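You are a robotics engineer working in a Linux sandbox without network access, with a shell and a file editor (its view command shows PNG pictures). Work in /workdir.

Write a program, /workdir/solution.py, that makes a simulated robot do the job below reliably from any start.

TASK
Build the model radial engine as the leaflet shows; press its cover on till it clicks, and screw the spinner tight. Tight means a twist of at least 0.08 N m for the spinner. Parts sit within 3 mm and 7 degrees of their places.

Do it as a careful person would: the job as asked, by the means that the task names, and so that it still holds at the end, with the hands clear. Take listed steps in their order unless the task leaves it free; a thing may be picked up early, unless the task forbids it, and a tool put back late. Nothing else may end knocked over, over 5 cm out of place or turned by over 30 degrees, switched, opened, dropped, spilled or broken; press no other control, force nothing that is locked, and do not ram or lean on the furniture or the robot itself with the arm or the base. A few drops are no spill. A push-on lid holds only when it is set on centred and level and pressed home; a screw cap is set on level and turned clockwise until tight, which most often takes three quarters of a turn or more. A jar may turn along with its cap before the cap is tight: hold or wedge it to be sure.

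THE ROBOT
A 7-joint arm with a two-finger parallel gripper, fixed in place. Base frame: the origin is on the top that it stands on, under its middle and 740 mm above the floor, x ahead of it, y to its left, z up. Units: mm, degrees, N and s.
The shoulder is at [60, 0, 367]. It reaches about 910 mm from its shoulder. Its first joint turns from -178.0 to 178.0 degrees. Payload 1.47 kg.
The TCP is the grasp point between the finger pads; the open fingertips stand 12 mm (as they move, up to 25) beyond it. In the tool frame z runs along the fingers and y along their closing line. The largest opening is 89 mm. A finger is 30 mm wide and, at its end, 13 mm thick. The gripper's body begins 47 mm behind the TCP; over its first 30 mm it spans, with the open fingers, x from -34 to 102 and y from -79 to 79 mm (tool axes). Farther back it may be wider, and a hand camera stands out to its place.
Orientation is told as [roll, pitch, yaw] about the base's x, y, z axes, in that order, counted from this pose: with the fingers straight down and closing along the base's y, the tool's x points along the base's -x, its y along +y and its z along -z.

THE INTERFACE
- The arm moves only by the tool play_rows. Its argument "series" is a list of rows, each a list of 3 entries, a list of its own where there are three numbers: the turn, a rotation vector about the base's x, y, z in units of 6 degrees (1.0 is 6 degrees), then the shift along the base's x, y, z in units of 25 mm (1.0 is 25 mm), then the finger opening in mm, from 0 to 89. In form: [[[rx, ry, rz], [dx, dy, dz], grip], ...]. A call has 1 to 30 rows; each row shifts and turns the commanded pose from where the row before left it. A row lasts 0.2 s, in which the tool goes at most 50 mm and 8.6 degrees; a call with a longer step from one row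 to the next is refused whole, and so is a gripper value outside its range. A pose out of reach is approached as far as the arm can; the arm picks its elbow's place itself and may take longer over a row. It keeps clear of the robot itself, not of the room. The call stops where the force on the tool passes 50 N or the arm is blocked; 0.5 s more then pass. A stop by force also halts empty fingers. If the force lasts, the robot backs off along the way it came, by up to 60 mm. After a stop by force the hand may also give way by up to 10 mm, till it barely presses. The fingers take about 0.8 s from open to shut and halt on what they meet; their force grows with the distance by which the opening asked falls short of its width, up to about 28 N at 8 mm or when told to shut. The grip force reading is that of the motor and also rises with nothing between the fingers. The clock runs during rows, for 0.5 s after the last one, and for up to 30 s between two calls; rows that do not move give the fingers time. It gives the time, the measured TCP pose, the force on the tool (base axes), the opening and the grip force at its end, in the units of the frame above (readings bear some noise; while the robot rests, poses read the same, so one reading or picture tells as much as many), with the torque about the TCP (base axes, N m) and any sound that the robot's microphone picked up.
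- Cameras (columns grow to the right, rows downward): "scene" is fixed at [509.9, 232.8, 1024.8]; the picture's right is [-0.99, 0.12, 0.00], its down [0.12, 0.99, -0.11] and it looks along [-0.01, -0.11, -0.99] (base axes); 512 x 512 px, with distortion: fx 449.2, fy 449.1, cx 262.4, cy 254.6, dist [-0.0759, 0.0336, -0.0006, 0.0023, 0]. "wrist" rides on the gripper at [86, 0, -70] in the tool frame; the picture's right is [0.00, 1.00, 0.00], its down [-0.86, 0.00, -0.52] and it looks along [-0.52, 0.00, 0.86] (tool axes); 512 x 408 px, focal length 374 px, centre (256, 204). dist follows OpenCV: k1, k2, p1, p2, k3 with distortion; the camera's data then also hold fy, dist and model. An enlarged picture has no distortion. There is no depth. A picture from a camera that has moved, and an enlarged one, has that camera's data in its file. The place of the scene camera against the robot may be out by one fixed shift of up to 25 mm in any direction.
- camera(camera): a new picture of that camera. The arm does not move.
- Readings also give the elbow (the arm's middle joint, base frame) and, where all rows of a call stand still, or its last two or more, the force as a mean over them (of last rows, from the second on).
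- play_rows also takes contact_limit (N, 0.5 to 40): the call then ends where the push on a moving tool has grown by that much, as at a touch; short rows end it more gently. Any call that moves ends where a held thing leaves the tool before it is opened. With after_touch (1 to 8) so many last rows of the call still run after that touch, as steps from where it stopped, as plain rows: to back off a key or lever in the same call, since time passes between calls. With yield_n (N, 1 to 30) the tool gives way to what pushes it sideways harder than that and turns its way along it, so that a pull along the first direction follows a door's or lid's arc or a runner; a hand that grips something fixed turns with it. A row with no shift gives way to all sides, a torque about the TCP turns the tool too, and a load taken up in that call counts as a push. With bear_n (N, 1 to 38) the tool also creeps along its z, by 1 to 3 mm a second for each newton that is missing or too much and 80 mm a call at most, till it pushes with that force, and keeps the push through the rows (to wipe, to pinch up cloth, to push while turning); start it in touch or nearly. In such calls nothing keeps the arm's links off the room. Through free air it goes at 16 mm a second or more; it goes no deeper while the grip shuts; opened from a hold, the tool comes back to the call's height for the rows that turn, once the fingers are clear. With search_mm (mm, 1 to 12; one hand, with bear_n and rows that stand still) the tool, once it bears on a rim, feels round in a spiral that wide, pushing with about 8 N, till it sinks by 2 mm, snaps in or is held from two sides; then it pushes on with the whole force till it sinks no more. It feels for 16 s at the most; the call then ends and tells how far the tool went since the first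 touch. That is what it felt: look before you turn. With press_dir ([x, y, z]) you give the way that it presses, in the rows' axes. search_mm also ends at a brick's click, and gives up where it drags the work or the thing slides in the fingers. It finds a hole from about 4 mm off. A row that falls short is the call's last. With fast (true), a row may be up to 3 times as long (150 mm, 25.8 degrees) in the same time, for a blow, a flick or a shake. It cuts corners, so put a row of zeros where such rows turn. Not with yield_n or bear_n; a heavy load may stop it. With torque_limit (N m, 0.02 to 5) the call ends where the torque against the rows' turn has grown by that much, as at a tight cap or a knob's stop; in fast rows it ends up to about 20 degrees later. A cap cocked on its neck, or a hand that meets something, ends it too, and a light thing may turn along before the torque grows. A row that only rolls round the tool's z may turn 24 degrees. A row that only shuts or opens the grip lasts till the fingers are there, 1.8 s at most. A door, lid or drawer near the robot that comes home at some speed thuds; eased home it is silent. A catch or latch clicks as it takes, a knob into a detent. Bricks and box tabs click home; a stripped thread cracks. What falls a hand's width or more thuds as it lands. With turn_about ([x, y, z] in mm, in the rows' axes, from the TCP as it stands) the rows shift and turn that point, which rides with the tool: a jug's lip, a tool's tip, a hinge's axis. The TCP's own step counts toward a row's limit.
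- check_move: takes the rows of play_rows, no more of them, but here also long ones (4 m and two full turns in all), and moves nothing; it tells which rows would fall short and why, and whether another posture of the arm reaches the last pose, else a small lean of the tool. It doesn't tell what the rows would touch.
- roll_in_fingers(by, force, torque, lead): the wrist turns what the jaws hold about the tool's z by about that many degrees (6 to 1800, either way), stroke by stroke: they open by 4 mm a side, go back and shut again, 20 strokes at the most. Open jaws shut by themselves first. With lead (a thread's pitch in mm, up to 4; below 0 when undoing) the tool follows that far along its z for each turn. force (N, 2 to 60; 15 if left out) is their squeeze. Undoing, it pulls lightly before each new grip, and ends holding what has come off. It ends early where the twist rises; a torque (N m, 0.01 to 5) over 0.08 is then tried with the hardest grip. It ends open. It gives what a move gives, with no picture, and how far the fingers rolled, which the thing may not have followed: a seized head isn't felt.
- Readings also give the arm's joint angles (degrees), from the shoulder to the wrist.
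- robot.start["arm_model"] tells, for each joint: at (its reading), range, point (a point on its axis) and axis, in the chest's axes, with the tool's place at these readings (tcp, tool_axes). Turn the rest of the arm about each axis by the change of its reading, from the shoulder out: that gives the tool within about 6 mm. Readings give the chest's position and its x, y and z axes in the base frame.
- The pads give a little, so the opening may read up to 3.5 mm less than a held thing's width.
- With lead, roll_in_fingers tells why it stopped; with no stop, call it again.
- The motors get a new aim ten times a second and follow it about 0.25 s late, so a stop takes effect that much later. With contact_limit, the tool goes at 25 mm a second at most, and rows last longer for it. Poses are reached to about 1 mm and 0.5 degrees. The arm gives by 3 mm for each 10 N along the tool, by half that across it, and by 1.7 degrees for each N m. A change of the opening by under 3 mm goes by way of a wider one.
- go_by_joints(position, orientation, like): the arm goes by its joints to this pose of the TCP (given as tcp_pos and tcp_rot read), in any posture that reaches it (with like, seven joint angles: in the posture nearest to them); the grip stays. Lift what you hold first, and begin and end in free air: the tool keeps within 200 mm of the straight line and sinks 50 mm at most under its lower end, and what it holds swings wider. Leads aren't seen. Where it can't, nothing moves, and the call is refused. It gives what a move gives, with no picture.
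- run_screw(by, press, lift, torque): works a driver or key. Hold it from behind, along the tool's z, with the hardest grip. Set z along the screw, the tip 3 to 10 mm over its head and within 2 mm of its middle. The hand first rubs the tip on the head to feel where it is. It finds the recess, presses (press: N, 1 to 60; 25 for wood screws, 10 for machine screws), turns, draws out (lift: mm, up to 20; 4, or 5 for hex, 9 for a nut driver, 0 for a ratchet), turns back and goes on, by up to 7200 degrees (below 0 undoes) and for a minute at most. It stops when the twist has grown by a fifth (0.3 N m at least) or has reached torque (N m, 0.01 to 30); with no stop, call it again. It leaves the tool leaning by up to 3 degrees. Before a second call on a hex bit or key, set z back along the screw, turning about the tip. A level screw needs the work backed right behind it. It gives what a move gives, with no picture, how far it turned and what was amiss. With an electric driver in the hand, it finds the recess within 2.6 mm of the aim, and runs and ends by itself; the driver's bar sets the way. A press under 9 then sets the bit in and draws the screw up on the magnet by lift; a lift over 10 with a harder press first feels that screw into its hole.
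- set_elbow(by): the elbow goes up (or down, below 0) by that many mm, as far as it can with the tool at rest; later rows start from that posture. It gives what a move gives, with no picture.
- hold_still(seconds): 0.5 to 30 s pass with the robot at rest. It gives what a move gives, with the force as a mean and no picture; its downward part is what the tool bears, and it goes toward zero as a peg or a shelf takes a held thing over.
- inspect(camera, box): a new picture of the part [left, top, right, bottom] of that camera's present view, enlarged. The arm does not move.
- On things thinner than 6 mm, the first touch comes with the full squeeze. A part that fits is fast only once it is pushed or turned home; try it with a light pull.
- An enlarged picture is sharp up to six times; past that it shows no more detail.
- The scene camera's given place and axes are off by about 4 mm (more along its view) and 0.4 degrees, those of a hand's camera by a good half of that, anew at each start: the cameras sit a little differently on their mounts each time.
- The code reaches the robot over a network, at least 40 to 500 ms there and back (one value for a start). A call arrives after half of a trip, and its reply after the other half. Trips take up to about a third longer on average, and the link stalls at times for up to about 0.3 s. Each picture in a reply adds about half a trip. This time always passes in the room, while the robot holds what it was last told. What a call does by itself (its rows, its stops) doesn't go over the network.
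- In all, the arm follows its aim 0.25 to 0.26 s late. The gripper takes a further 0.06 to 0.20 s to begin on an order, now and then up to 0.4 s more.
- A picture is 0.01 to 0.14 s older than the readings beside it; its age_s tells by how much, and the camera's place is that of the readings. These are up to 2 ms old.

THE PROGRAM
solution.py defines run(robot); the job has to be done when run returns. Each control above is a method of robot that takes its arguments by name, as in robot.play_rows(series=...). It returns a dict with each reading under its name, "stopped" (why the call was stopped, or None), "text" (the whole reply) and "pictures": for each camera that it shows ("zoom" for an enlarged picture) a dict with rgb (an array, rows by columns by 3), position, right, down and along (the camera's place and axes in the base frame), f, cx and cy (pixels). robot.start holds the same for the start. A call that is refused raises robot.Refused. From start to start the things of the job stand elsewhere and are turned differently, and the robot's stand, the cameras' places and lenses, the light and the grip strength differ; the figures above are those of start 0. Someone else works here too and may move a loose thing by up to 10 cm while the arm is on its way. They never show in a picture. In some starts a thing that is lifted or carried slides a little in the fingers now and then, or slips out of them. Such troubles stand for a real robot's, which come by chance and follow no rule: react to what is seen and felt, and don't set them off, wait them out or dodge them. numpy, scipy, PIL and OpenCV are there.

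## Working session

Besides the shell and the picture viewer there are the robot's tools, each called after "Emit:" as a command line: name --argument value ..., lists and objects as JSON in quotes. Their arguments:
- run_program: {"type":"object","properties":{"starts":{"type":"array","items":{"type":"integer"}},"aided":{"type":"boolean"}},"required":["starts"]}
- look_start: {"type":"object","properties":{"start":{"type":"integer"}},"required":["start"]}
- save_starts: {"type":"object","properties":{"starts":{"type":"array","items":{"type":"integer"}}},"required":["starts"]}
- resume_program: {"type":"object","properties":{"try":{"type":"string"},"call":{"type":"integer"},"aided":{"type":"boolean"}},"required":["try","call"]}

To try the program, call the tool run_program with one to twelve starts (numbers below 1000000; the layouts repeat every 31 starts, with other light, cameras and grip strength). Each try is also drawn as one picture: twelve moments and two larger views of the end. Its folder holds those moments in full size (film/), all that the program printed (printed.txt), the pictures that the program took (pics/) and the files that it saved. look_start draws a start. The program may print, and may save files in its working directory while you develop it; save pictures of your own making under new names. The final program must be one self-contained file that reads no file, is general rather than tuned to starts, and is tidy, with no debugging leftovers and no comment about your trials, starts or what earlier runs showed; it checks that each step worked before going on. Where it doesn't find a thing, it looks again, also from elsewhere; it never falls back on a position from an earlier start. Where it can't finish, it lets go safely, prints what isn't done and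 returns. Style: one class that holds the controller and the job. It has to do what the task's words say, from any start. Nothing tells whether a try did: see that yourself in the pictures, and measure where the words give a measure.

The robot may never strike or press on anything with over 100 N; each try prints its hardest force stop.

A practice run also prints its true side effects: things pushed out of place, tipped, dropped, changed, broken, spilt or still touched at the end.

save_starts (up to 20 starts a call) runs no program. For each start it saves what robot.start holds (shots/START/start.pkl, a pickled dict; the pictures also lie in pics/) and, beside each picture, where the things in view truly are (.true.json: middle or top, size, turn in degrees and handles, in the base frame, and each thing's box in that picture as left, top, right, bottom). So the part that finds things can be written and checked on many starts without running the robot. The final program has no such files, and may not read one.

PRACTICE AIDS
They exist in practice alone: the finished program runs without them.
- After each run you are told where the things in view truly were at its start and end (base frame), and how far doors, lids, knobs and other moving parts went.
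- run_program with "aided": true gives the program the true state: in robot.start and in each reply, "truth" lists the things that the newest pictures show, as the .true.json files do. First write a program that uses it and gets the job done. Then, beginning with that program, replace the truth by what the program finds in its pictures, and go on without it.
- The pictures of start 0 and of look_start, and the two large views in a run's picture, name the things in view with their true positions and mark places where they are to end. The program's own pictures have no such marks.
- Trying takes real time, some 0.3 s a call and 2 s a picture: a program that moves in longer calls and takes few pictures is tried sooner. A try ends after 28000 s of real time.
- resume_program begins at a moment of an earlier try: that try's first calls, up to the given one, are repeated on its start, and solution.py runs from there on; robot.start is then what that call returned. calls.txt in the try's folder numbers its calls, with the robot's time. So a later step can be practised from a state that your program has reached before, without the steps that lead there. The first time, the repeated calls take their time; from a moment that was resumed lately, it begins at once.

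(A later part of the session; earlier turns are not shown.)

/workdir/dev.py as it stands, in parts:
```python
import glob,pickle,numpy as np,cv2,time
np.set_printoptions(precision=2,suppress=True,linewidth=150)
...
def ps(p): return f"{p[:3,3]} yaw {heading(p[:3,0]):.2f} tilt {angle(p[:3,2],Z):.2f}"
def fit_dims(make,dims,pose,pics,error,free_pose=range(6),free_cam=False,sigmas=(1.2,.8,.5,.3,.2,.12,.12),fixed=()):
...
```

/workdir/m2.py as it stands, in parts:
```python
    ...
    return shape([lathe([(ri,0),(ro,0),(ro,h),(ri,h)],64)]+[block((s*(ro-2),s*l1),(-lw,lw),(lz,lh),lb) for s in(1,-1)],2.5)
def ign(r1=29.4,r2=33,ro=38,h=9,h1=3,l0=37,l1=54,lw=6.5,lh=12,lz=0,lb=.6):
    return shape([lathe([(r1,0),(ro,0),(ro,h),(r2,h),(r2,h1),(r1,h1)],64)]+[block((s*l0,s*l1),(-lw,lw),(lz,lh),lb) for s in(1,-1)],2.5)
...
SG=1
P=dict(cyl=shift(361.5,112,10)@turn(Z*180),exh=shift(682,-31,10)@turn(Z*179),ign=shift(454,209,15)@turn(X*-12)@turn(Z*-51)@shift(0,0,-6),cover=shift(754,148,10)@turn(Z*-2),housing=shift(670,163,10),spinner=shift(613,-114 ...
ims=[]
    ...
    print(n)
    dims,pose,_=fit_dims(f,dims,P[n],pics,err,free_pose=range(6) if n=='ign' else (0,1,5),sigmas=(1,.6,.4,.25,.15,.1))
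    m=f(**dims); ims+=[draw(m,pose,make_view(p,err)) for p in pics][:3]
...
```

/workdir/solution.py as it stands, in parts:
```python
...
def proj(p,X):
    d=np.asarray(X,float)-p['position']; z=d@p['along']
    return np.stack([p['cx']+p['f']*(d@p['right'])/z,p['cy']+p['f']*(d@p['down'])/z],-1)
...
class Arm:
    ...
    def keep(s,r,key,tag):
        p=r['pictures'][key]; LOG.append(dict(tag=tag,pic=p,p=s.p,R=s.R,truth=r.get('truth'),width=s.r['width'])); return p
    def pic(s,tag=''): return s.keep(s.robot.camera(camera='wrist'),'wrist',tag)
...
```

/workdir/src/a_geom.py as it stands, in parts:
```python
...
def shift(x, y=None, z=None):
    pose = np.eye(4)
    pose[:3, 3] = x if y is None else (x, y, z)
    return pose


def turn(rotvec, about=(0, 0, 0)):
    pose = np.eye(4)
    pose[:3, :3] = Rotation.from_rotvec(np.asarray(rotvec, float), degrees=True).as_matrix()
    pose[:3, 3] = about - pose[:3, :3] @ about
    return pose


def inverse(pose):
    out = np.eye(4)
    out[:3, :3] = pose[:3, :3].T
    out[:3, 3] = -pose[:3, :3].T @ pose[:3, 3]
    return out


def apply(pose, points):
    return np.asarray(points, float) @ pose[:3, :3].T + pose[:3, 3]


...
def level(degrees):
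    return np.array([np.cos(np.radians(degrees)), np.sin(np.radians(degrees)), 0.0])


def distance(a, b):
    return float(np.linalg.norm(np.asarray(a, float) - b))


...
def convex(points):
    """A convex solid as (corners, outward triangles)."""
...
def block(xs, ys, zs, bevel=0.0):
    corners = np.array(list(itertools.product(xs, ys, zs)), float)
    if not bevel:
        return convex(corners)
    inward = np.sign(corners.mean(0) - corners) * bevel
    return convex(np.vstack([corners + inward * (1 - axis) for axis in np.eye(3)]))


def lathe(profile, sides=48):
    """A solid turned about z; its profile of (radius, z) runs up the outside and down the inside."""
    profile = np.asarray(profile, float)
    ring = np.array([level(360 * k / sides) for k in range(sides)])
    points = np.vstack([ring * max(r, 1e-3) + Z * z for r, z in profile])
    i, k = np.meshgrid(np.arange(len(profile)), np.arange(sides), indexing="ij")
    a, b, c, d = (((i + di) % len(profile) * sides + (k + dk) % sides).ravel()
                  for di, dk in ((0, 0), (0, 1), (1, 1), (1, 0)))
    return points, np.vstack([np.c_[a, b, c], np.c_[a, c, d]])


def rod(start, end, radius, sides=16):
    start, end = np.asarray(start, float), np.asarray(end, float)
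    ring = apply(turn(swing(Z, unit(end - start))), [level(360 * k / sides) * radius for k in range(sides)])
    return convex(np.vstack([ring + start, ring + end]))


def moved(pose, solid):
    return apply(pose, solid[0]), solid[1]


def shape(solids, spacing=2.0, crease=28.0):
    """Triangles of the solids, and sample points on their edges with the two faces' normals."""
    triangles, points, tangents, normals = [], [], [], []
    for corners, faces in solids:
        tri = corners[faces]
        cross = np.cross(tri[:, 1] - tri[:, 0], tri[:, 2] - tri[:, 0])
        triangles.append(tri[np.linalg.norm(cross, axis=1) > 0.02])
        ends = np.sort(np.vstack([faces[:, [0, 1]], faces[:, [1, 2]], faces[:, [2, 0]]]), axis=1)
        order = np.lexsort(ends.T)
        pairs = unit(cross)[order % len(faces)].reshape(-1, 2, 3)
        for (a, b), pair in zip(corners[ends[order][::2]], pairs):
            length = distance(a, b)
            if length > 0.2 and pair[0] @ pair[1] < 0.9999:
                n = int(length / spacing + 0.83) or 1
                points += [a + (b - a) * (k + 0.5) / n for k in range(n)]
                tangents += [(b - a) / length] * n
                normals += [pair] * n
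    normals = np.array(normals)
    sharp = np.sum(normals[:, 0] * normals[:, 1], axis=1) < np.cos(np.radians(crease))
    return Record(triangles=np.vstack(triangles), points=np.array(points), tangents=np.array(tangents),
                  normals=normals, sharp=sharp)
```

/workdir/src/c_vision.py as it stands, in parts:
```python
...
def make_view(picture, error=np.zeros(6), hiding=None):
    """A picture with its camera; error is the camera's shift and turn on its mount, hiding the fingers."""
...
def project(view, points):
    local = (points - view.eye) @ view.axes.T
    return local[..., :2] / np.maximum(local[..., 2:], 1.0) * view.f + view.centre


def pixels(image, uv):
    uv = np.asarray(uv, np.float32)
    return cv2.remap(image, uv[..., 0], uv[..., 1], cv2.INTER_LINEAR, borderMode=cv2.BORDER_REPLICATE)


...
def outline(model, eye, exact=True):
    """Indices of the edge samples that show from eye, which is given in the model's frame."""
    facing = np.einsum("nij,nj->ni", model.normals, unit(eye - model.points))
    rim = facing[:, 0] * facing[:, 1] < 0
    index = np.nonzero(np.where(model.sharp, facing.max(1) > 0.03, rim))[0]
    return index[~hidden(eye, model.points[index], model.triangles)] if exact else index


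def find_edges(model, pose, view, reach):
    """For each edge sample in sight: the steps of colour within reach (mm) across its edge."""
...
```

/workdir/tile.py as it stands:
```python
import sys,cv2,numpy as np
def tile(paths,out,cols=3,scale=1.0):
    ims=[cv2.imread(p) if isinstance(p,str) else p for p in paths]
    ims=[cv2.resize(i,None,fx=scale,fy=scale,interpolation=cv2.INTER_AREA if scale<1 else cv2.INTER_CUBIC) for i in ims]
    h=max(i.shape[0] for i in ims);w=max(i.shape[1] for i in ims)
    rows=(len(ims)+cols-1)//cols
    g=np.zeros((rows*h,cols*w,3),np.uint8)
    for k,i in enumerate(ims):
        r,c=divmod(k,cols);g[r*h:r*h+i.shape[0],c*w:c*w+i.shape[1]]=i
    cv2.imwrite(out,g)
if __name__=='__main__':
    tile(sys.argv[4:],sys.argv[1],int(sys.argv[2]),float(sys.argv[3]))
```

View /tmp/a.png

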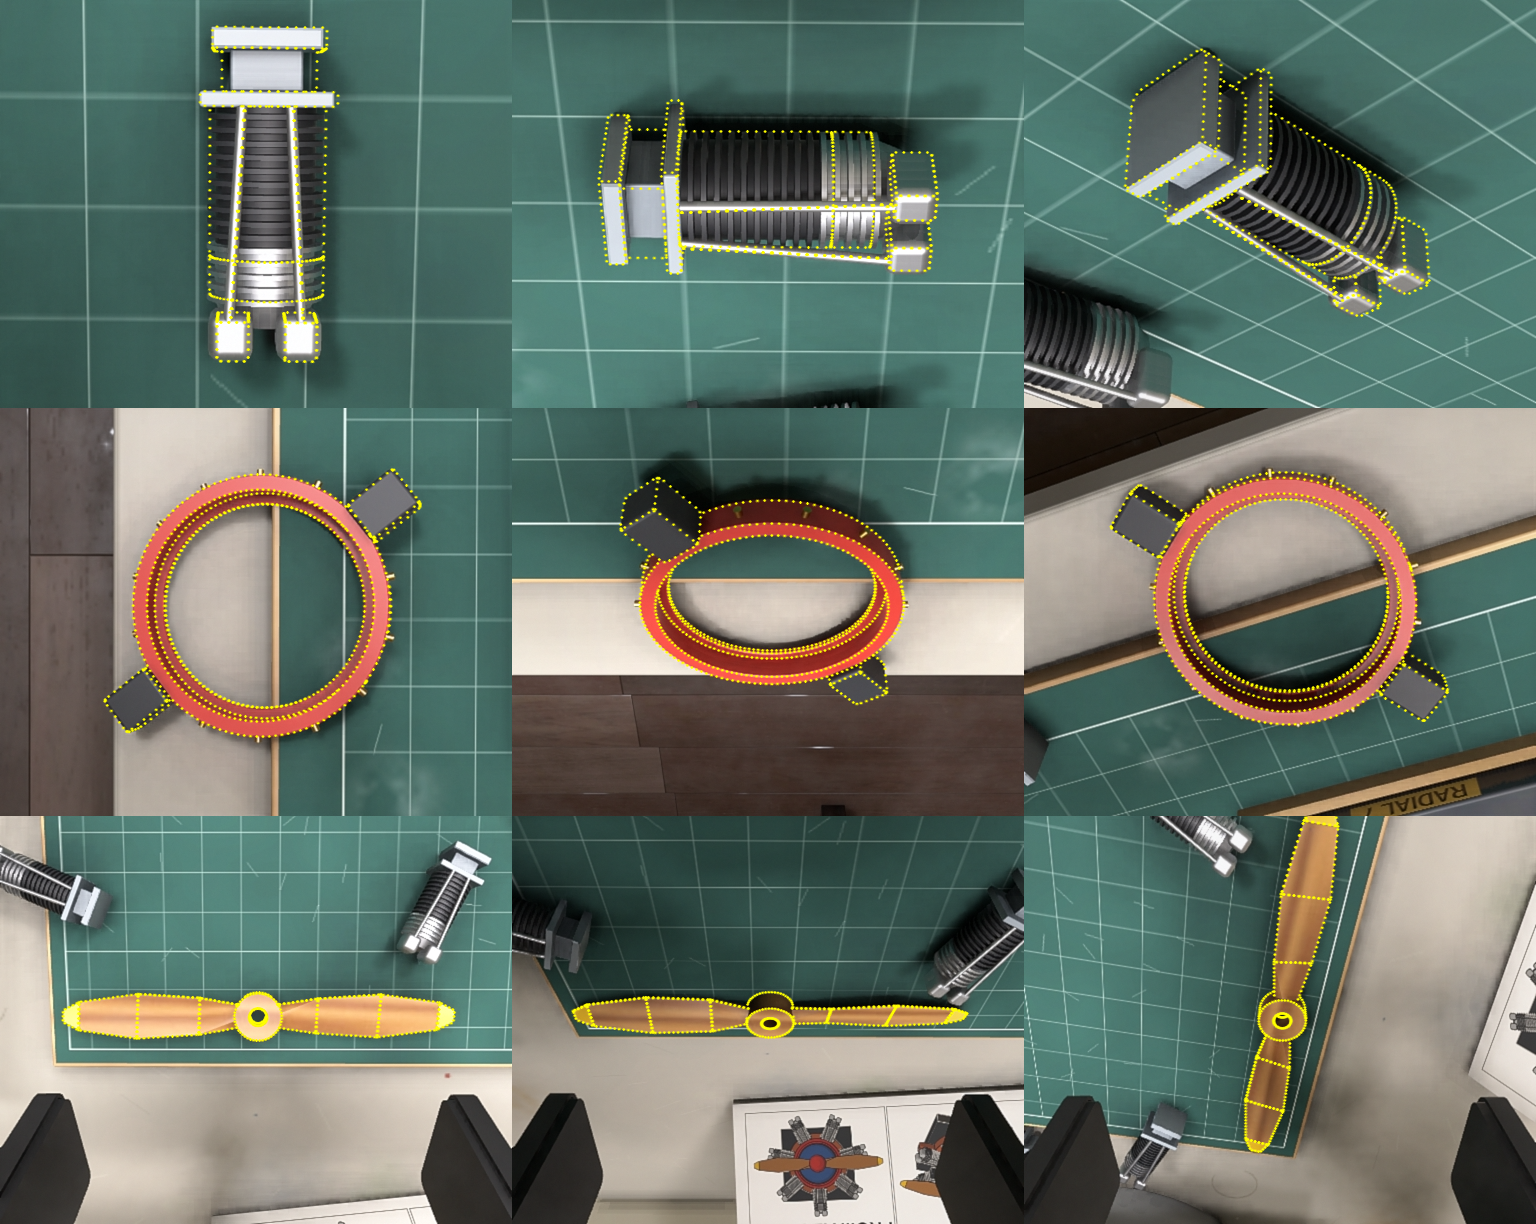

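```bash
cd /workdir; sed -i 's/^def cyl(.*/def cyl(ft=3.3,fw=9,fh=20,fb=1.0,nw=6,nz=18,nz0=2,x1=10.4,x2=12.7,w=11,h=20,br=9.8,bz=10,x3=46,r0=47,r1=55,ry0=2,ry1=9.4,rz0=10,rz1=22,rb=1.0,ra=4.2,rc=6,rz=20.5,rr=.7,x4=36.5):/; s/cyl=shift(361.5,112,10)/cyl=shift(362,111.6,10)/; s/sigmas=(1,.6,.4,.25,.15,.1))/sigmas=(1,.6,.4,.25,.15,.1) if n not in("cyl","ign") else (.4,.3,.2,.15,.1),fixed=("lb","rb","rr"))/' m2.py
sed -i "s/ign=shift(454,209,15)@turn(X\*-12)@turn(Z\*-51)@shift(0,0,-6)/ign=shift(454.31,207.48,9.95)@turn(X*-11.8)@turn(Z*-52)/; s/def ign(r1=29.4,r2=33,ro=38,h=9,h1=3,l0=37,l1=54,lw=6.5,lh=12,lz=0,lb=.6)/def ign(r1=30.5,r2=33.6,ro=38,h=8.2,h1=1.2,l0=37.5,l1=54,lw=6.2,lh=11.5,lz=0,lb=.6)/" m2.py
python3 m2.py ign exh hub sg lg; cp /tmp/a.png /tmp/b.png; python3 m2.py cyl cover housing spinner; python3 tile.py /tmp/b.png 1 0.75 /tmp/b.png
```

```text
ign
[454.32 207.5    9.97] yaw -51.19 tilt 11.86 err [-0.48  0.99  0.79  0.22  0.06  0.14] match [0.62 0.42 0.49 0.53] rms 0.143
{'r1': 30.49, 'r2': 33.63, 'ro': 38.01, 'h': 8.18, 'h1': 1.06, 'l0': 37.32, 'l1': 53.57, 'lw': 6.3, 'lh': 11.42, 'lz': -0.5, 'lb': 0.6}
exh
[682.39 -31.42  10.  ] yaw 179.24 tilt 0.00 err [-0.48  0.99  0.79  0.22  0.06  0.14] match [0.66 0.52 0.66 0.59] rms 0.149
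{'ri': 37.74, 'ro': 45.83, 'h': 11.62, 'l1': 67.71, 'lw': 5.44, 'lh': 11.97, 'lz': -2.67, 'lb': 1.2}
hub
[476.37 -65.64  17.  ] yaw -1.59 tilt 0.00 err [-0.48  0.99  0.79  0.22  0.06  0.14] match [0.56 0.36 0.35] rms 0.082
{'ri': 4.65, 'ro': 12.87, 'h': 4.25}
sg
[584.39 113.48  10.  ] yaw -0.56 tilt 0.00 err [-0.48  0.99  0.79  0.22  0.06  0.14] match [0.65 0.55 0.24] rms 0.05
{'ri': 2.86, 'ro': 6.76, 'h': 9.95}
lg
[602.67 235.09   0.  ] yaw -3.28 tilt 0.00 err [-0.48  0.99  0.79  0.22  0.06  0.14] match [0.23 0.5  0.48] rms 0.065
{'ri': 4.39, 'ro': 9.15, 'h': 10.23}
cyl
[362.07 111.42  10.  ] yaw 180.00 tilt 0.00 err [-0.48  0.99  0.79  0.22  0.06  0.14] match [0.42 0.22 0.39 0.3  0.43] rms 0.092
{'ft': 3.23, 'fw': 8.98, 'fh': 19.14, 'fb': 0.92, 'nw': 5.95, 'nz': 15.69, 'nz0': 0.99, 'x1': 10.18, 'x2': 12.53, 'w': 10.93, 'h': 19.31, 'br': 9.96, 'bz': 9.92, 'x3': 45.57, 'r0': 46.81, 'r1': 54.3, 'ry0': 2.04, 'ry1': 9.5, 'rz0': 10.21, 'rz1': 21.11, 'rb': 1.0, 'ra': 4.04, 'rc': 6.21, 'rz': 20.2, 'rr': 0.7, 'x4': 36.73}
cover
[754.26 147.52  10.  ] yaw -1.56 tilt 0.00 err [-0.48  0.99  0.79  0.22  0.06  0.14] match [0.41 0.18 0.51 0.41] rms 0.126
{'ri': 4.42, 'ro': 35.48, 'h1': 2.09, 'r2': 29.82, 'h': 9.49, 'pr': 17.62, 'pa': 2.54, 'pz': 21.89, 'pb': 0.76}
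housing
[670.25 162.41  10.  ] yaw -0.99 tilt 0.00 err [-0.48  0.99  0.79  0.22  0.06  0.14] match [0.74 0.46 0.3  0.44] rms 0.095
{'ri': 4.35, 'ro': 29.41, 'h1': 13.81, 'r2': 26.48, 'h2': 17.72, 'r3': 22.6, 'h3': 19.71, 'r4': 13.0, 'h4': 22.0, 'h': 23.2}
spinner
[ 613.32 -114.38   10.  ] yaw -3.98 tilt 0.00 err [-0.48  0.99  0.79  0.22  0.06  0.14] match [0.15 0.4  0.62 0.59] rms 0.069
{'r': 12.84, 'r1': 13.27, 'h1': 13.16, 'r2': 9.97, 'h2': 21.59, 'r3': 4.17, 'h3': 27.05}
```

View /tmp/a.png

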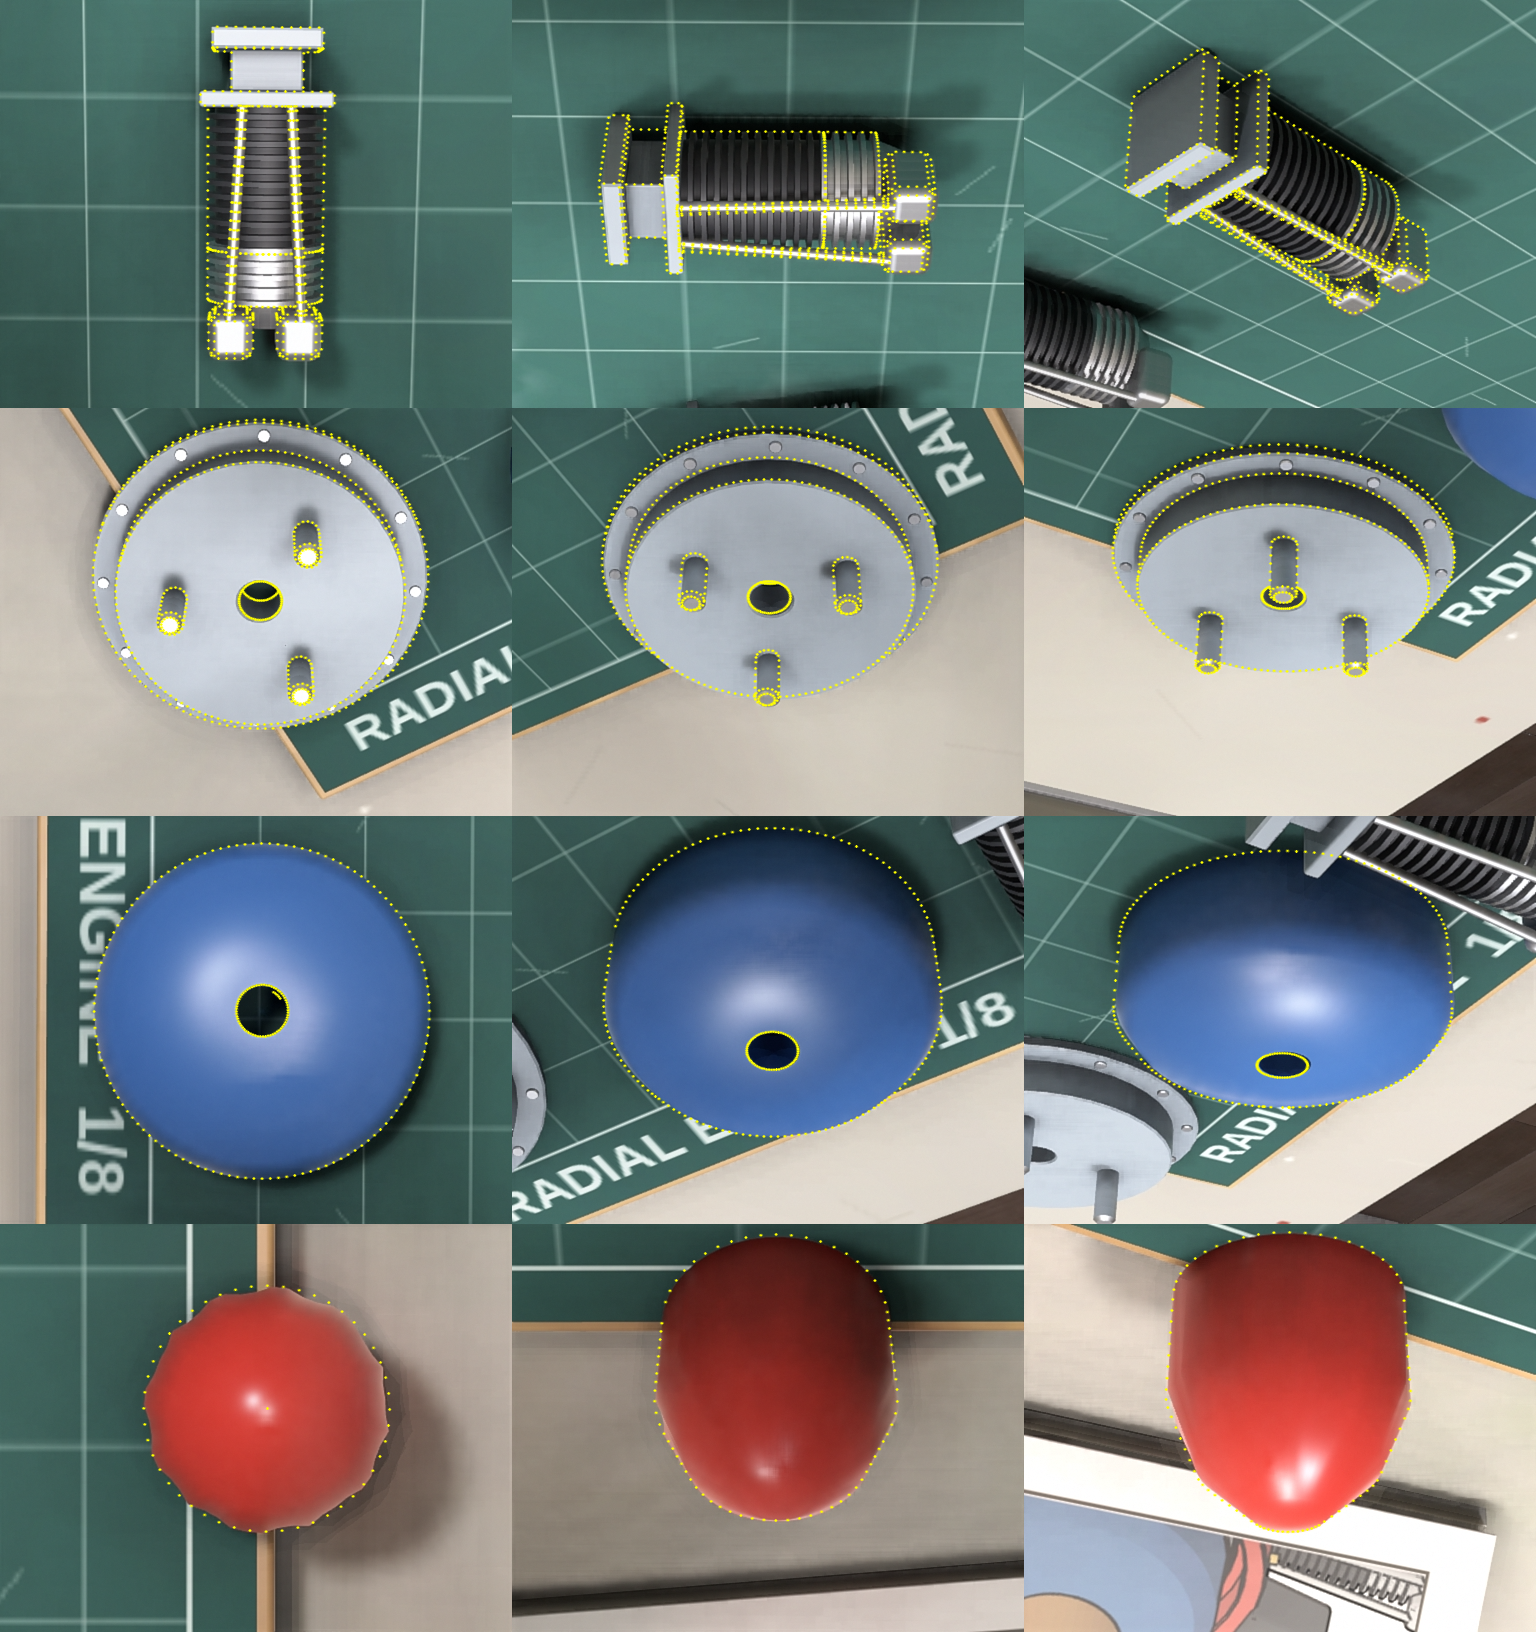

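```bash
cd /workdir
python3 - <<'E'
from dev import *
def rect(p,z,x0,x1,y0,y1,s):
    xs=np.arange(x0,x1,1/s);ys=np.arange(y1,y0,-1/s);P=np.dstack([*np.meshgrid(xs,ys),np.full((len(ys),len(xs)),z)])
    d=(P-p['position'])@np.array([p['right'],p['down'],p['along']]).T
    uv=cv2.projectPoints(d.reshape(-1,3),np.zeros(3),np.zeros(3),np.array([[p['f'],0,p['cx']],[0,p['fy'],p['cy']],[0,0,1]]),p['dist'])[0].reshape(len(ys),len(xs),2)
    im=pixels(p['rgb'],uv)[:,:,::-1].copy()
    for x in range(x0,x1,100): cv2.line(im,(int((x-x0)*s),0),(int((x-x0)*s),9999),(0,255,255),1); cv2.putText(im,str(x),(int((x-x0)*s)+2,12),0,.4,(0,255,255))
    for y in range(y0,y1,100): cv2.line(im,(0,int((y1-y)*s)),(9999,int((y1-y)*s)),(0,255,255),1); cv2.putText(im,str(y),(2,int((y1-y)*s)-2),0,.4,(0,255,255))
    return im
S={i:pickle.load(open(f'shots/{i}/start.pkl','rb'))['pictures']['scene'] for i in range(16)}
tile([rect(S[i],100,-200,300,-200,300,1) for i in (2,3,6)]+[cv2.resize(S[i]['rgb'][a:a+170,b:b+170,::-1],(500,500)) for i,a,b in((2,20,300),(3,50,200),(6,100,120))],'/tmp/a.png',3)
tile([rect(S[i],10,100,900,-300,400,.9) for i in (7,12,13,15)],'/tmp/b.png',2)
E
```

```text
(no output)
```

View /tmp/a.png

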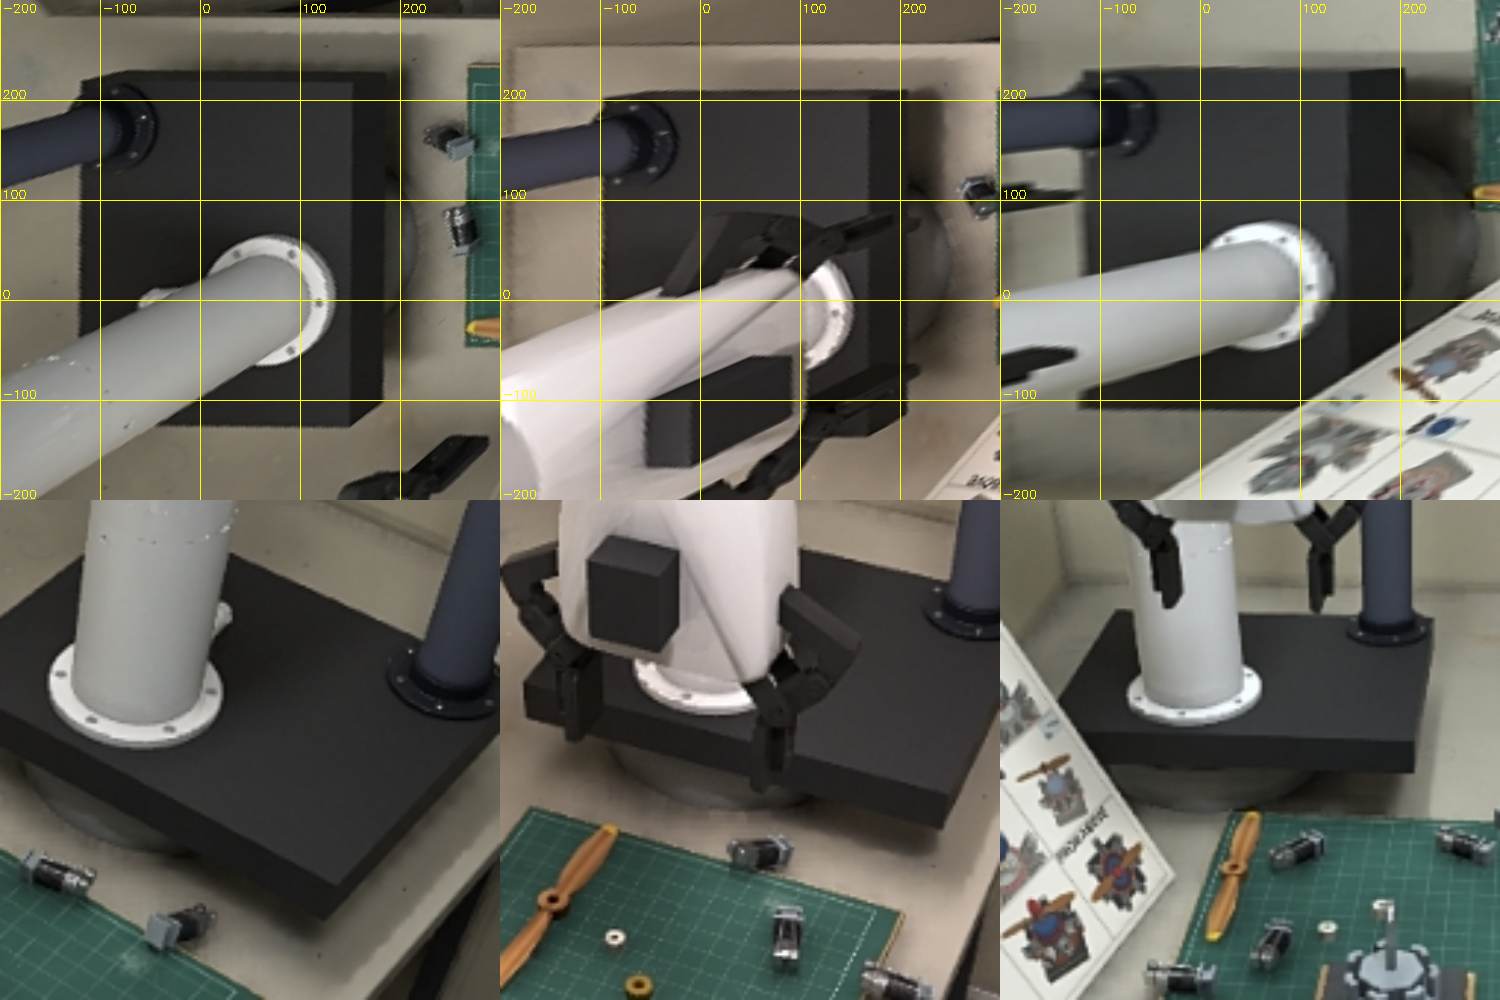

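View /tmp/b.png

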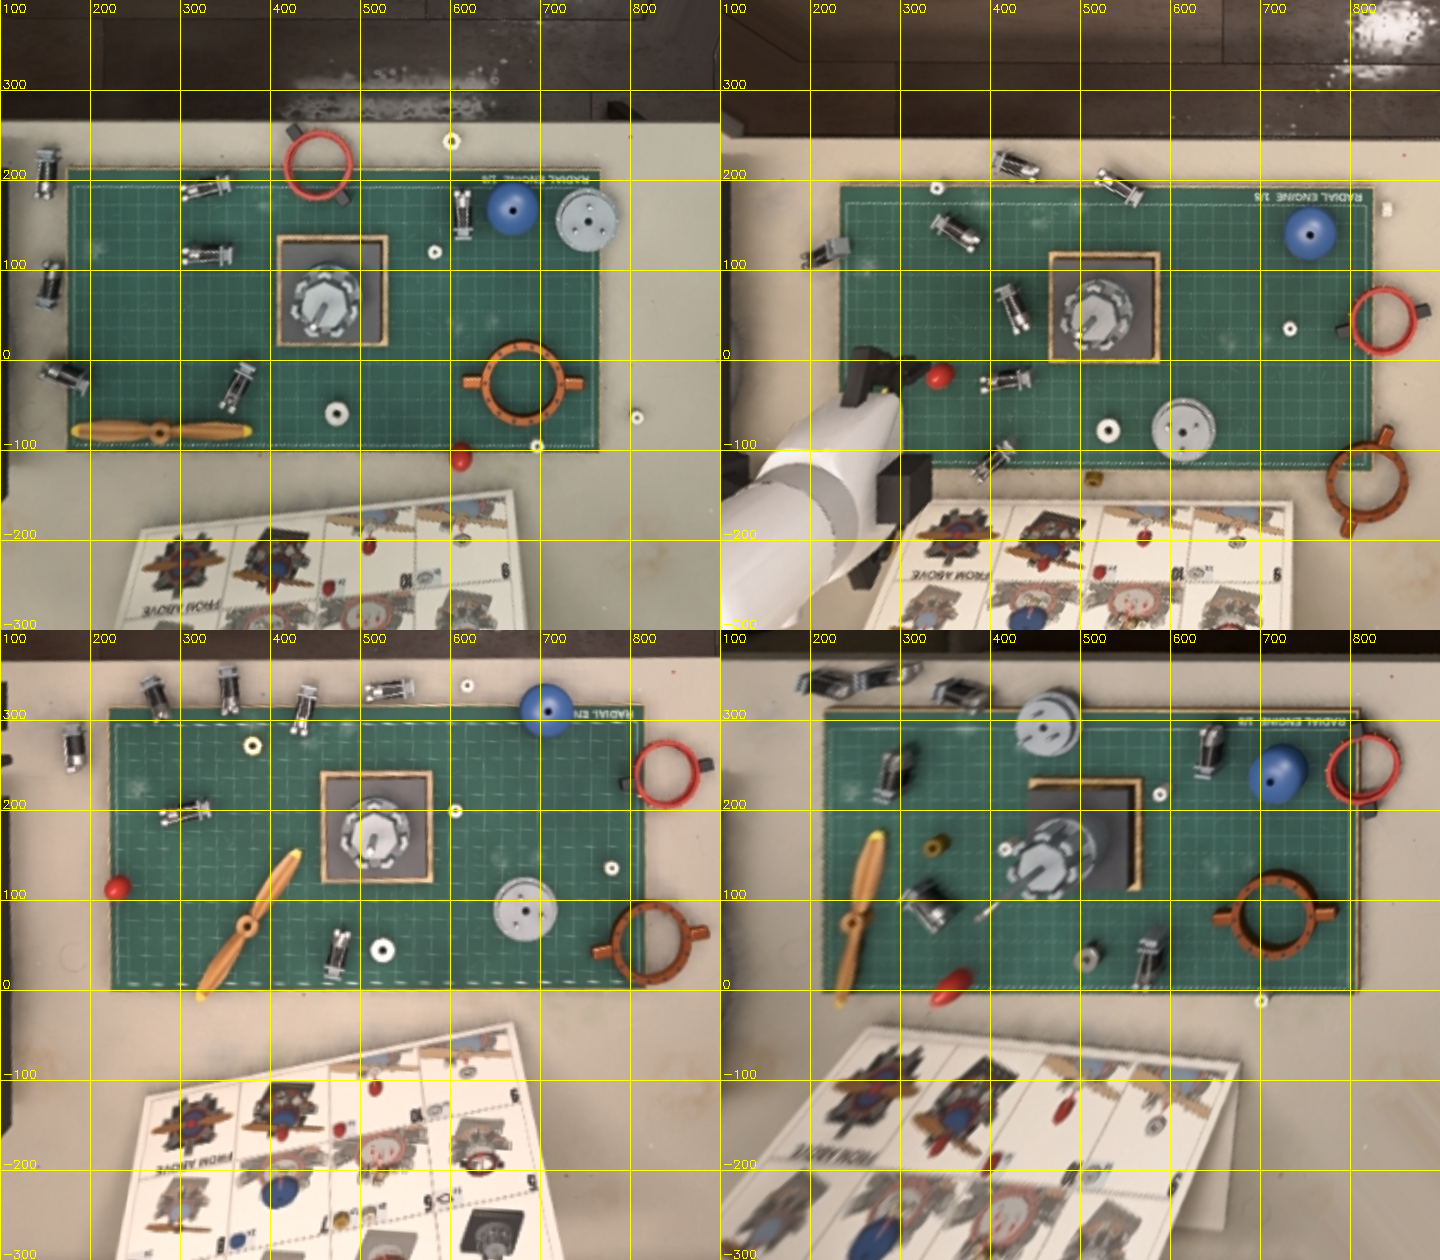

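```bash
cd /workdir
python3 - <<'E'
import re
s=open('src/a_geom.py').read()
old=s[s.index('def lathe('):s.index('def rod(')]
new='''def loft(sections):
    """A solid through a closed run of closed sections that have the same number of corners."""
    sections = np.asarray(sections, float)
    rings, sides = sections.shape[:2]
    i, k = np.meshgrid(np.arange(rings), np.arange(sides), indexing="ij")
    a, b, c, d = (((i + di) % rings * sides + (k + dk) % sides).ravel()
                  for di, dk in ((0, 0), (0, 1), (1, 1), (1, 0)))
    return sections.reshape(-1, 3), np.vstack([np.c_[a, b, c], np.c_[a, c, d]])


def lathe(profile, sides=48):
    """A solid turned about z; its profile of (radius, z) runs up the outside and down the inside."""
    ring = np.array([level(360 * k / sides) for k in range(sides)])
    return loft([ring * max(r, 1e-3) + Z * z for r, z in profile])


'''
s=s.replace(old,new)
s=s.replace('''    return Record(triangles=np.vstack(triangles), points=np.array(points), tangents=np.array(tangents),
                  normals=normals, sharp=sharp)
''','''    return Record(triangles=np.vstack(triangles), points=np.array(points), tangents=np.array(tangents),
                  normals=normals, sharp=sharp)


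def joined(placed):
    """One shape out of several (pose, shape) pairs."""
    return Record(triangles=np.vstack([apply(pose, m.triangles) for pose, m in placed]),
                  points=np.vstack([apply(pose, m.points) for pose, m in placed]),
                  tangents=np.vstack([m.tangents @ pose[:3, :3].T for pose, m in placed]),
                  normals=np.vstack([m.normals @ pose[:3, :3].T for pose, m in placed]),
                  sharp=np.concatenate([m.sharp for _, m in placed]))
''')
open('src/a_geom.py','w').write(s)
E
cat > src/b_kit.py <<'E'
# ---------------------------------------------------------------- the kit
# The engine's frame lies on the mat under the shaft; its x points through the slot that faces the leaflet.

MAT_TOP = 10.0
MAT_X, MAT_Y = (-140.0, 175.0), (-295.0, 295.0)
PLINTH_TOP, SLOT_FLOOR, CASE_TOP, SHAFT_TOP = 16.0, 34.0, 56.0, 116.0
COVER_TOP, PIN_TOP, PIN_CIRCLE = 65.5, 77.9, 17.6


def crankcase_solids():
    slope = np.tan(np.pi / 7)
    sevenths = [turn(Z * 360 * k / 7) for k in range(7)]
    core = ((23.0, SLOT_FLOOR), (23.0, CASE_TOP - 1.3), (21.85, CASE_TOP))
    posts = [convex([(x, side * y, z) for z, b in ((SLOT_FLOOR, 0), (CASE_TOP - 1.25, 0), (CASE_TOP - 0.25, 1.2))
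                     for x, y in ((27 + b, 6.4 + b), (33, 6.4 + b), (33, 33 * slope), (27 + b, (27 + b) * slope))])
             for side in (1, -1)]
    return [block((-54.6, 54.6), (-54.6, 54.6), (6.5, PLINTH_TOP)),
            lathe([(0, PLINTH_TOP), (36.6, PLINTH_TOP), (36.6, SLOT_FLOOR), (0, SLOT_FLOOR)]),
            convex([apply(t, (r, r * slope, z)) for t in sevenths for r, z in core]),
            lathe([(0, CASE_TOP), (4, CASE_TOP), (4, SHAFT_TOP - 1), (3, SHAFT_TOP), (0, SHAFT_TOP)], 24),
            *[moved(t, post) for t in sevenths for post in posts]]


def cylinder_solids():
    """Its x runs from the T-shaped foot to the rocker boxes, which are on top."""
    foot = convex([(x, side * (9 - b), z) for x in (-27, -23.8) for side in (1, -1) for z, b in ((0, 1), (1, 0), (19.2, 0))])
    solids = [foot, block((-23.8, -16.8), (-6, 6), (3.8, 15.7)), block((-16.8, -14.5), (-10.95, 10.95), (0, 19.3)),
              rod((-14.5, 0, 10), (9.7, 0, 10), 9.95, 24), rod((9.7, 0, 10), (18.6, 0, 10), 9.95, 24)]
    for side in (1, -1):
        solids += [block((19.8, 27.4), (side * 2.0, side * 9.5), (10.2, 21.2), 1.0),
                   rod((-14.5, side * 4.0, 20.2), (19.8, side * 6.2, 20.2), 0.7, 6)]
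    return solids


def propeller_solids():
    stations = [(11, 0.01, 0), (11, 5.9, -0.3), (30, 9.2, 2.9), (62, 11.2, 2.5), (92, 7.2, 1.1), (100, 3, 0.5), (100, 0.01, 0)]
    blade = loft([[(x, w, 5.8 + rise), (x, 0, 5.8 + w / 9), (x, -w, 5.8 - rise), (x, 0, 5.8 - w / 9)] for x, w, rise in stations])
    return [tube(4.4, 11.95, 10.9), blade, moved(turn(Z * 180), blade)]


def tube(bore, radius, height, sides=48):
    return lathe([(bore, 0), (radius, 0), (radius, height), (bore, height)], sides)


def kit_part(name, solids, period, spacing, crease=28.0):
    """period: the turn about z after which the part looks the same (0 for a round one)."""
    corners = np.vstack([solid[0] for solid in solids])
    return Record(name=name, period=period, model=shape(solids, spacing, crease), rough=shape(solids, 2 * spacing, crease),
                  hull=corners[ConvexHull(corners).vertices], middle=Z * corners[:, 2].max() / 2,
                  radius=np.linalg.norm(corners[:, :2], axis=1).max())


def build_kit():
    exhaust = [tube(37.7, 45.85, 11.7, 64)] + [block((s * 44, s * 67.8), (-6, 6), (0, 12), 1.0) for s in (1, -1)]
    ignition = [lathe([(30.5, 0), (38, 0), (38, 8.2), (33.6, 8.2), (33.6, 1.1), (30.5, 1.1)], 64)]
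    ignition += [block((s * 37.3, s * 53.7), (-6.2, 6.2), (0, 11.6), 0.6) for s in (1, -1)]
    cover = [lathe([(4.4, 0), (35.5, 0), (35.5, 2.1), (29.85, 2.1), (29.85, 9.5), (4.4, 9.5)], 64)]
    pin = lathe([(0, 9.5), (2.55, 9.5), (2.55, 21.1), (1.8, 21.9), (0, 21.9)], 16)
    cover += [moved(shift(level(120 * k) * PIN_CIRCLE), pin) for k in range(3)]
    housing = lathe([(4.35, 0), (29.4, 0), (29.4, 13.8), (26.5, 17.7), (22.6, 19.7), (13, 22), (4.35, 23.2)], 64)
    spinner = lathe([(0, 0), (12.85, 0), (13.1, 13.2), (10, 21.6), (4.2, 27), (0, 27.1)])
    parts = [kit_part("exhaust ring", exhaust, 180, 2.0), kit_part("cylinder", cylinder_solids(), 360, 1.5),
             kit_part("cover", cover, 120, 1.5), kit_part("ignition ring", ignition, 180, 2.0),
             kit_part("small gear", [tube(2.86, 6.76, 10, 36)], 0, 1.0), kit_part("large gear", [tube(4.4, 9.15, 10, 36)], 0, 1.0),
             kit_part("housing", [housing], 0, 2.0, 40), kit_part("propeller", propeller_solids(), 180, 2.0),
             kit_part("hub plate", [tube(4.6, 12.9, 4.1)], 0, 1.5), kit_part("spinner", [spinner], 0, 1.5, 60)]
    return {part.name: part for part in parts}


E
cat >> src/c_vision.py <<'E'
def plane_picture(view, frame, xs, ys, image=None):
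    """The picture laid onto the plane z = 0 of frame (rows along ys), and where the camera saw that plane."""
    points = apply(frame, np.dstack([*np.meshgrid(xs, ys), np.zeros((len(ys), len(xs)))]))
    uv = project(view, points)
    inside = np.all((uv >= 0) & (uv <= np.array(view.rgb.shape[1::-1]) - 1), axis=2)
    return pixels(view.rgb if image is None else image, uv), inside & ((points - view.eye) @ view.axes[2] > 0)


def edge_maps(view, centre, half, cell):
    """On the level plane through centre: how near each cell is to an edge of each of twelve directions."""
    steps = np.arange(-half, half + 1) * cell
    blur = max(0.4 * cell * view.f / distance(centre, view.eye), 0.3)
    flat, inside = plane_picture(view, shift(centre), steps, steps, cv2.GaussianBlur(view.tone, (0, 0), blur))
    gx, gy = cv2.Sobel(flat, cv2.CV_32F, 1, 0) / 8, cv2.Sobel(flat, cv2.CV_32F, 0, 1) / 8
    xx, yy, xy = np.sum(gx * gx, 2), np.sum(gy * gy, 2), np.sum(gx * gy, 2)
    energy, normal = xx + yy, 0.5 * np.arctan2(2 * xy, xx - yy)
    strength = energy / (energy + 50) * ndimage.binary_erosion(inside, iterations=2)
    maps = [strength * np.cos(normal - np.pi * (k / 12 + 0.5)) ** 12 for k in range(12)]
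    return np.array([cv2.GaussianBlur(cv2.dilate(m.astype(np.float32), np.ones((3, 3))), (0, 0), 1.0) for m in maps])


def search(model, guesses, views, centre, span, cell, keep=6):
    """Slide each guessed pose over a level square of +-span; gives the poses that cover most edges."""
    size = np.linalg.norm(apply(guesses[0], model.points) - centre, axis=1).max()
    reach, half = int(span / cell), int((span + 1.4 * size + 8) / cell)
    windows = [np.lib.stride_tricks.sliding_window_view(edge_maps(v, centre, half, cell), (2 * reach + 1,) * 2, (1, 2))
               for v in views]
    found = []
    for guess in guesses:
        total, count = np.zeros((2 * reach + 1,) * 2, np.float32), 0
        for view, window in zip(views, windows):
            index = outline(model, apply(inverse(guess), view.eye))
            points = apply(guess, model.points[index])
            ends = np.array([points, points + model.tangents[index] @ guess[:3, :3].T]) - view.eye
            ends = (view.eye + ends * (centre[2] - view.eye[2]) / ends[..., 2:] - centre)[..., :2] / cell
            way = ends[1] - ends[0]
            bins = np.rint(np.arctan2(way[:, 1], way[:, 0]) * 12 / np.pi).astype(int) % 12
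            column, row = np.clip(np.rint(ends[0]).astype(int) + half - reach, 0, 2 * (half - reach)).T
            total += window[bins, row, column].sum(0)
            count += len(index)
        row, column = np.unravel_index(total.argmax(), total.shape)
        found.append((total.max() / max(count, 1), shift((column - reach) * cell, (row - reach) * cell, 0) @ guess))
    return [pose for _, pose in sorted(found, key=lambda entry: -entry[0])[:keep]]


def greenness(rgb):
    red, green, blue = np.moveaxis(rgb.astype(np.float32), -1, 0)
    return (green - red - 2 * np.maximum(blue - 1.15 * green, 0)) / (red + green + 10)


def find_mat(views):
    """The engine's frame, roughly and up to a half turn, from the green mat round it; and how well that fits."""
    steps = np.arange(-1100, 1101, 5.0)
    votes = np.zeros((len(steps),) * 2, np.float32)
    for view in views:
        flat, inside = plane_picture(view, shift(0, 0, MAT_TOP), steps, steps, cv2.blur(view.rgb, (3, 3)))
        votes = np.where(inside & (greenness(flat) > 0.1), 1, np.where(inside & (votes == 0), -1, votes)).astype(np.float32)
    grid = np.dstack([*np.meshgrid(*[np.arange(-400, 401, 5.0)] * 2), np.zeros((161, 161))])
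    best = (-1.0, np.eye(4))
    for yaw in range(0, 360, 3):
        x, y, _ = np.moveaxis(apply(turn(-Z * yaw), grid), -1, 0)
        outside = np.maximum.reduce([MAT_X[0] - x, x - MAT_X[1], MAT_Y[0] - y, y - MAT_Y[1]])
        stencil = np.where((outside < 0) & (np.maximum(abs(x), abs(y)) > 61), 1.0, -1.0 * (outside < 40))
        score = cv2.filter2D(votes, -1, stencil.astype(np.float32), borderType=cv2.BORDER_CONSTANT) / np.abs(stencil).sum()
        row, column = np.unravel_index(score.argmax(), score.shape)
        if score.max() > best[0]:
            best = (float(score.max()), shift(steps[column], steps[row], MAT_TOP) @ turn(Z * yaw))
    return best[1], best[0]


E
cat > t1.py <<'E'
from dev import *
for i in range(16):
    p=pickle.load(open(f'shots/{i}/start.pkl','rb'))['pictures']['scene']
    t=time.time(); P,s=find_mat([make_view(p)]); hub=[x for x in json.load(open(f'shots/{i}/pics/000_scene.true.json'))['things'] if x['name']=='hub plate'][0]
    print(i,ps(P),round(s,2),apply(inverse(P),hub['centre']),round(time.time()-t,1))
L=pickle.load(open('runs/007_start7/log.pkl','rb'));err=np.array([-0.48,0.99,0.79,0.22,0.06,0.14])
def mat(x0=-140,x1=175,y0=-295,y1=295): return shape([block((x0,x1),(y0,y1),(-10,0))],3)
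pics=[l['pic'] for l in L if l['tag'] in('ign','cover','spinner','housing')]+[l['pic'] for l in L if l['tag']=='prop']
import dev
pics=[p for p in pics if dev.find_edges(mat(),shift(470.39,69.57,10)@turn(Z*-90),make_view(p,err),3) is not None]
d,P,_=fit_dims(mat,dict(x0=-140,x1=175,y0=-295,y1=295),shift(470.39,69.57,10)@turn(Z*-90),pics,err,free_pose=(),sigmas=(2,1,.5,.3))
K=build_kit()
for k in K.values(): print(k.name,len(k.model.points),len(k.rough.points),len(k.model.triangles))
E
sed -i 's/^import glob,/import json,glob,/' dev.py; python3 t1.py
```

```text
0 [515.  55.  10.] yaw -90.00 tilt 0.00 0.72 [120.  11.   9.] 4.4
1 [510. 115.  10.] yaw -90.00 tilt 0.00 0.74 [130.  16.   9.] 4.5
2 [480.  65.  10.] yaw -90.00 tilt 0.00 0.78 [130.  -4.   9.] 4.5
3 [490.  60.  10.] yaw -90.00 tilt 0.00 0.68 [125. -14.   9.] 4.6
4 [470. 255.  10.] yaw -90.00 tilt 0.00 0.72 [120.   6.   9.] 4.4
5 [530. 120.  10.] yaw -90.00 tilt 0.00 0.6 [135.  -4.   9.] 4.4
6 [420. 230.  10.] yaw -90.00 tilt 0.00 0.7 [145.   6.   9.] 4.4
7 [470.  75.  10.] yaw -90.00 tilt 0.00 0.76 [140.   6.   9.] 4.3
8 [470. 170.  10.] yaw -90.00 tilt 0.00 0.73 [135.   6.   9.] 4.2
9 [480. 175.  10.] yaw -90.00 tilt 0.00 0.79 [140.  -4.   9.] 4.3
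10 [480. 165.  10.] yaw -90.00 tilt 0.00 0.79 [130.  -4.   9.] 4.2
11 [ 300. -350.   10.] yaw -135.00 tilt 0.00 0.72 [129.4   16.26   9.  ] 4.7
12 [530.  55.  10.] yaw -90.00 tilt 0.00 0.72 [120.  -4.   9.] 4.5
13 [520. 180.  10.] yaw -90.00 tilt 0.00 0.76 [145.   6.   9.] 4.2
14 [510.  75.  10.] yaw -90.00 tilt 0.00 0.72 [140.  16.   9.] 4.1
15 [510. 175.  10.] yaw -90.00 tilt 0.00 0.67 [140.  16.   9.] 4.2
[470.39  69.57  10.  ] yaw -90.00 tilt 0.00 err [-0.48  0.99  0.79  0.22  0.06  0.14] match [0.73 0.27 0.38 0.41 0.09 0.39 0.26 0.09 0.67 0.5  0.41 0.01 0.6  0.48 0.16 0.87 0.37 0.71] rms 0.208
{'x0': -134.66, 'x1': 176.24, 'y0': -297.88, 'y1': 298.37}
exhaust ring 1792 880 600
cylinder 1606 854 356
cover 2672 1408 1056
ignition ring 1712 912 856
small gear 936 504 288
large gear 936 504 288
housing 2560 1472 896
propeller 1976 1108 480
hub plate 480 384 384
spinner 2064 1152 384
```

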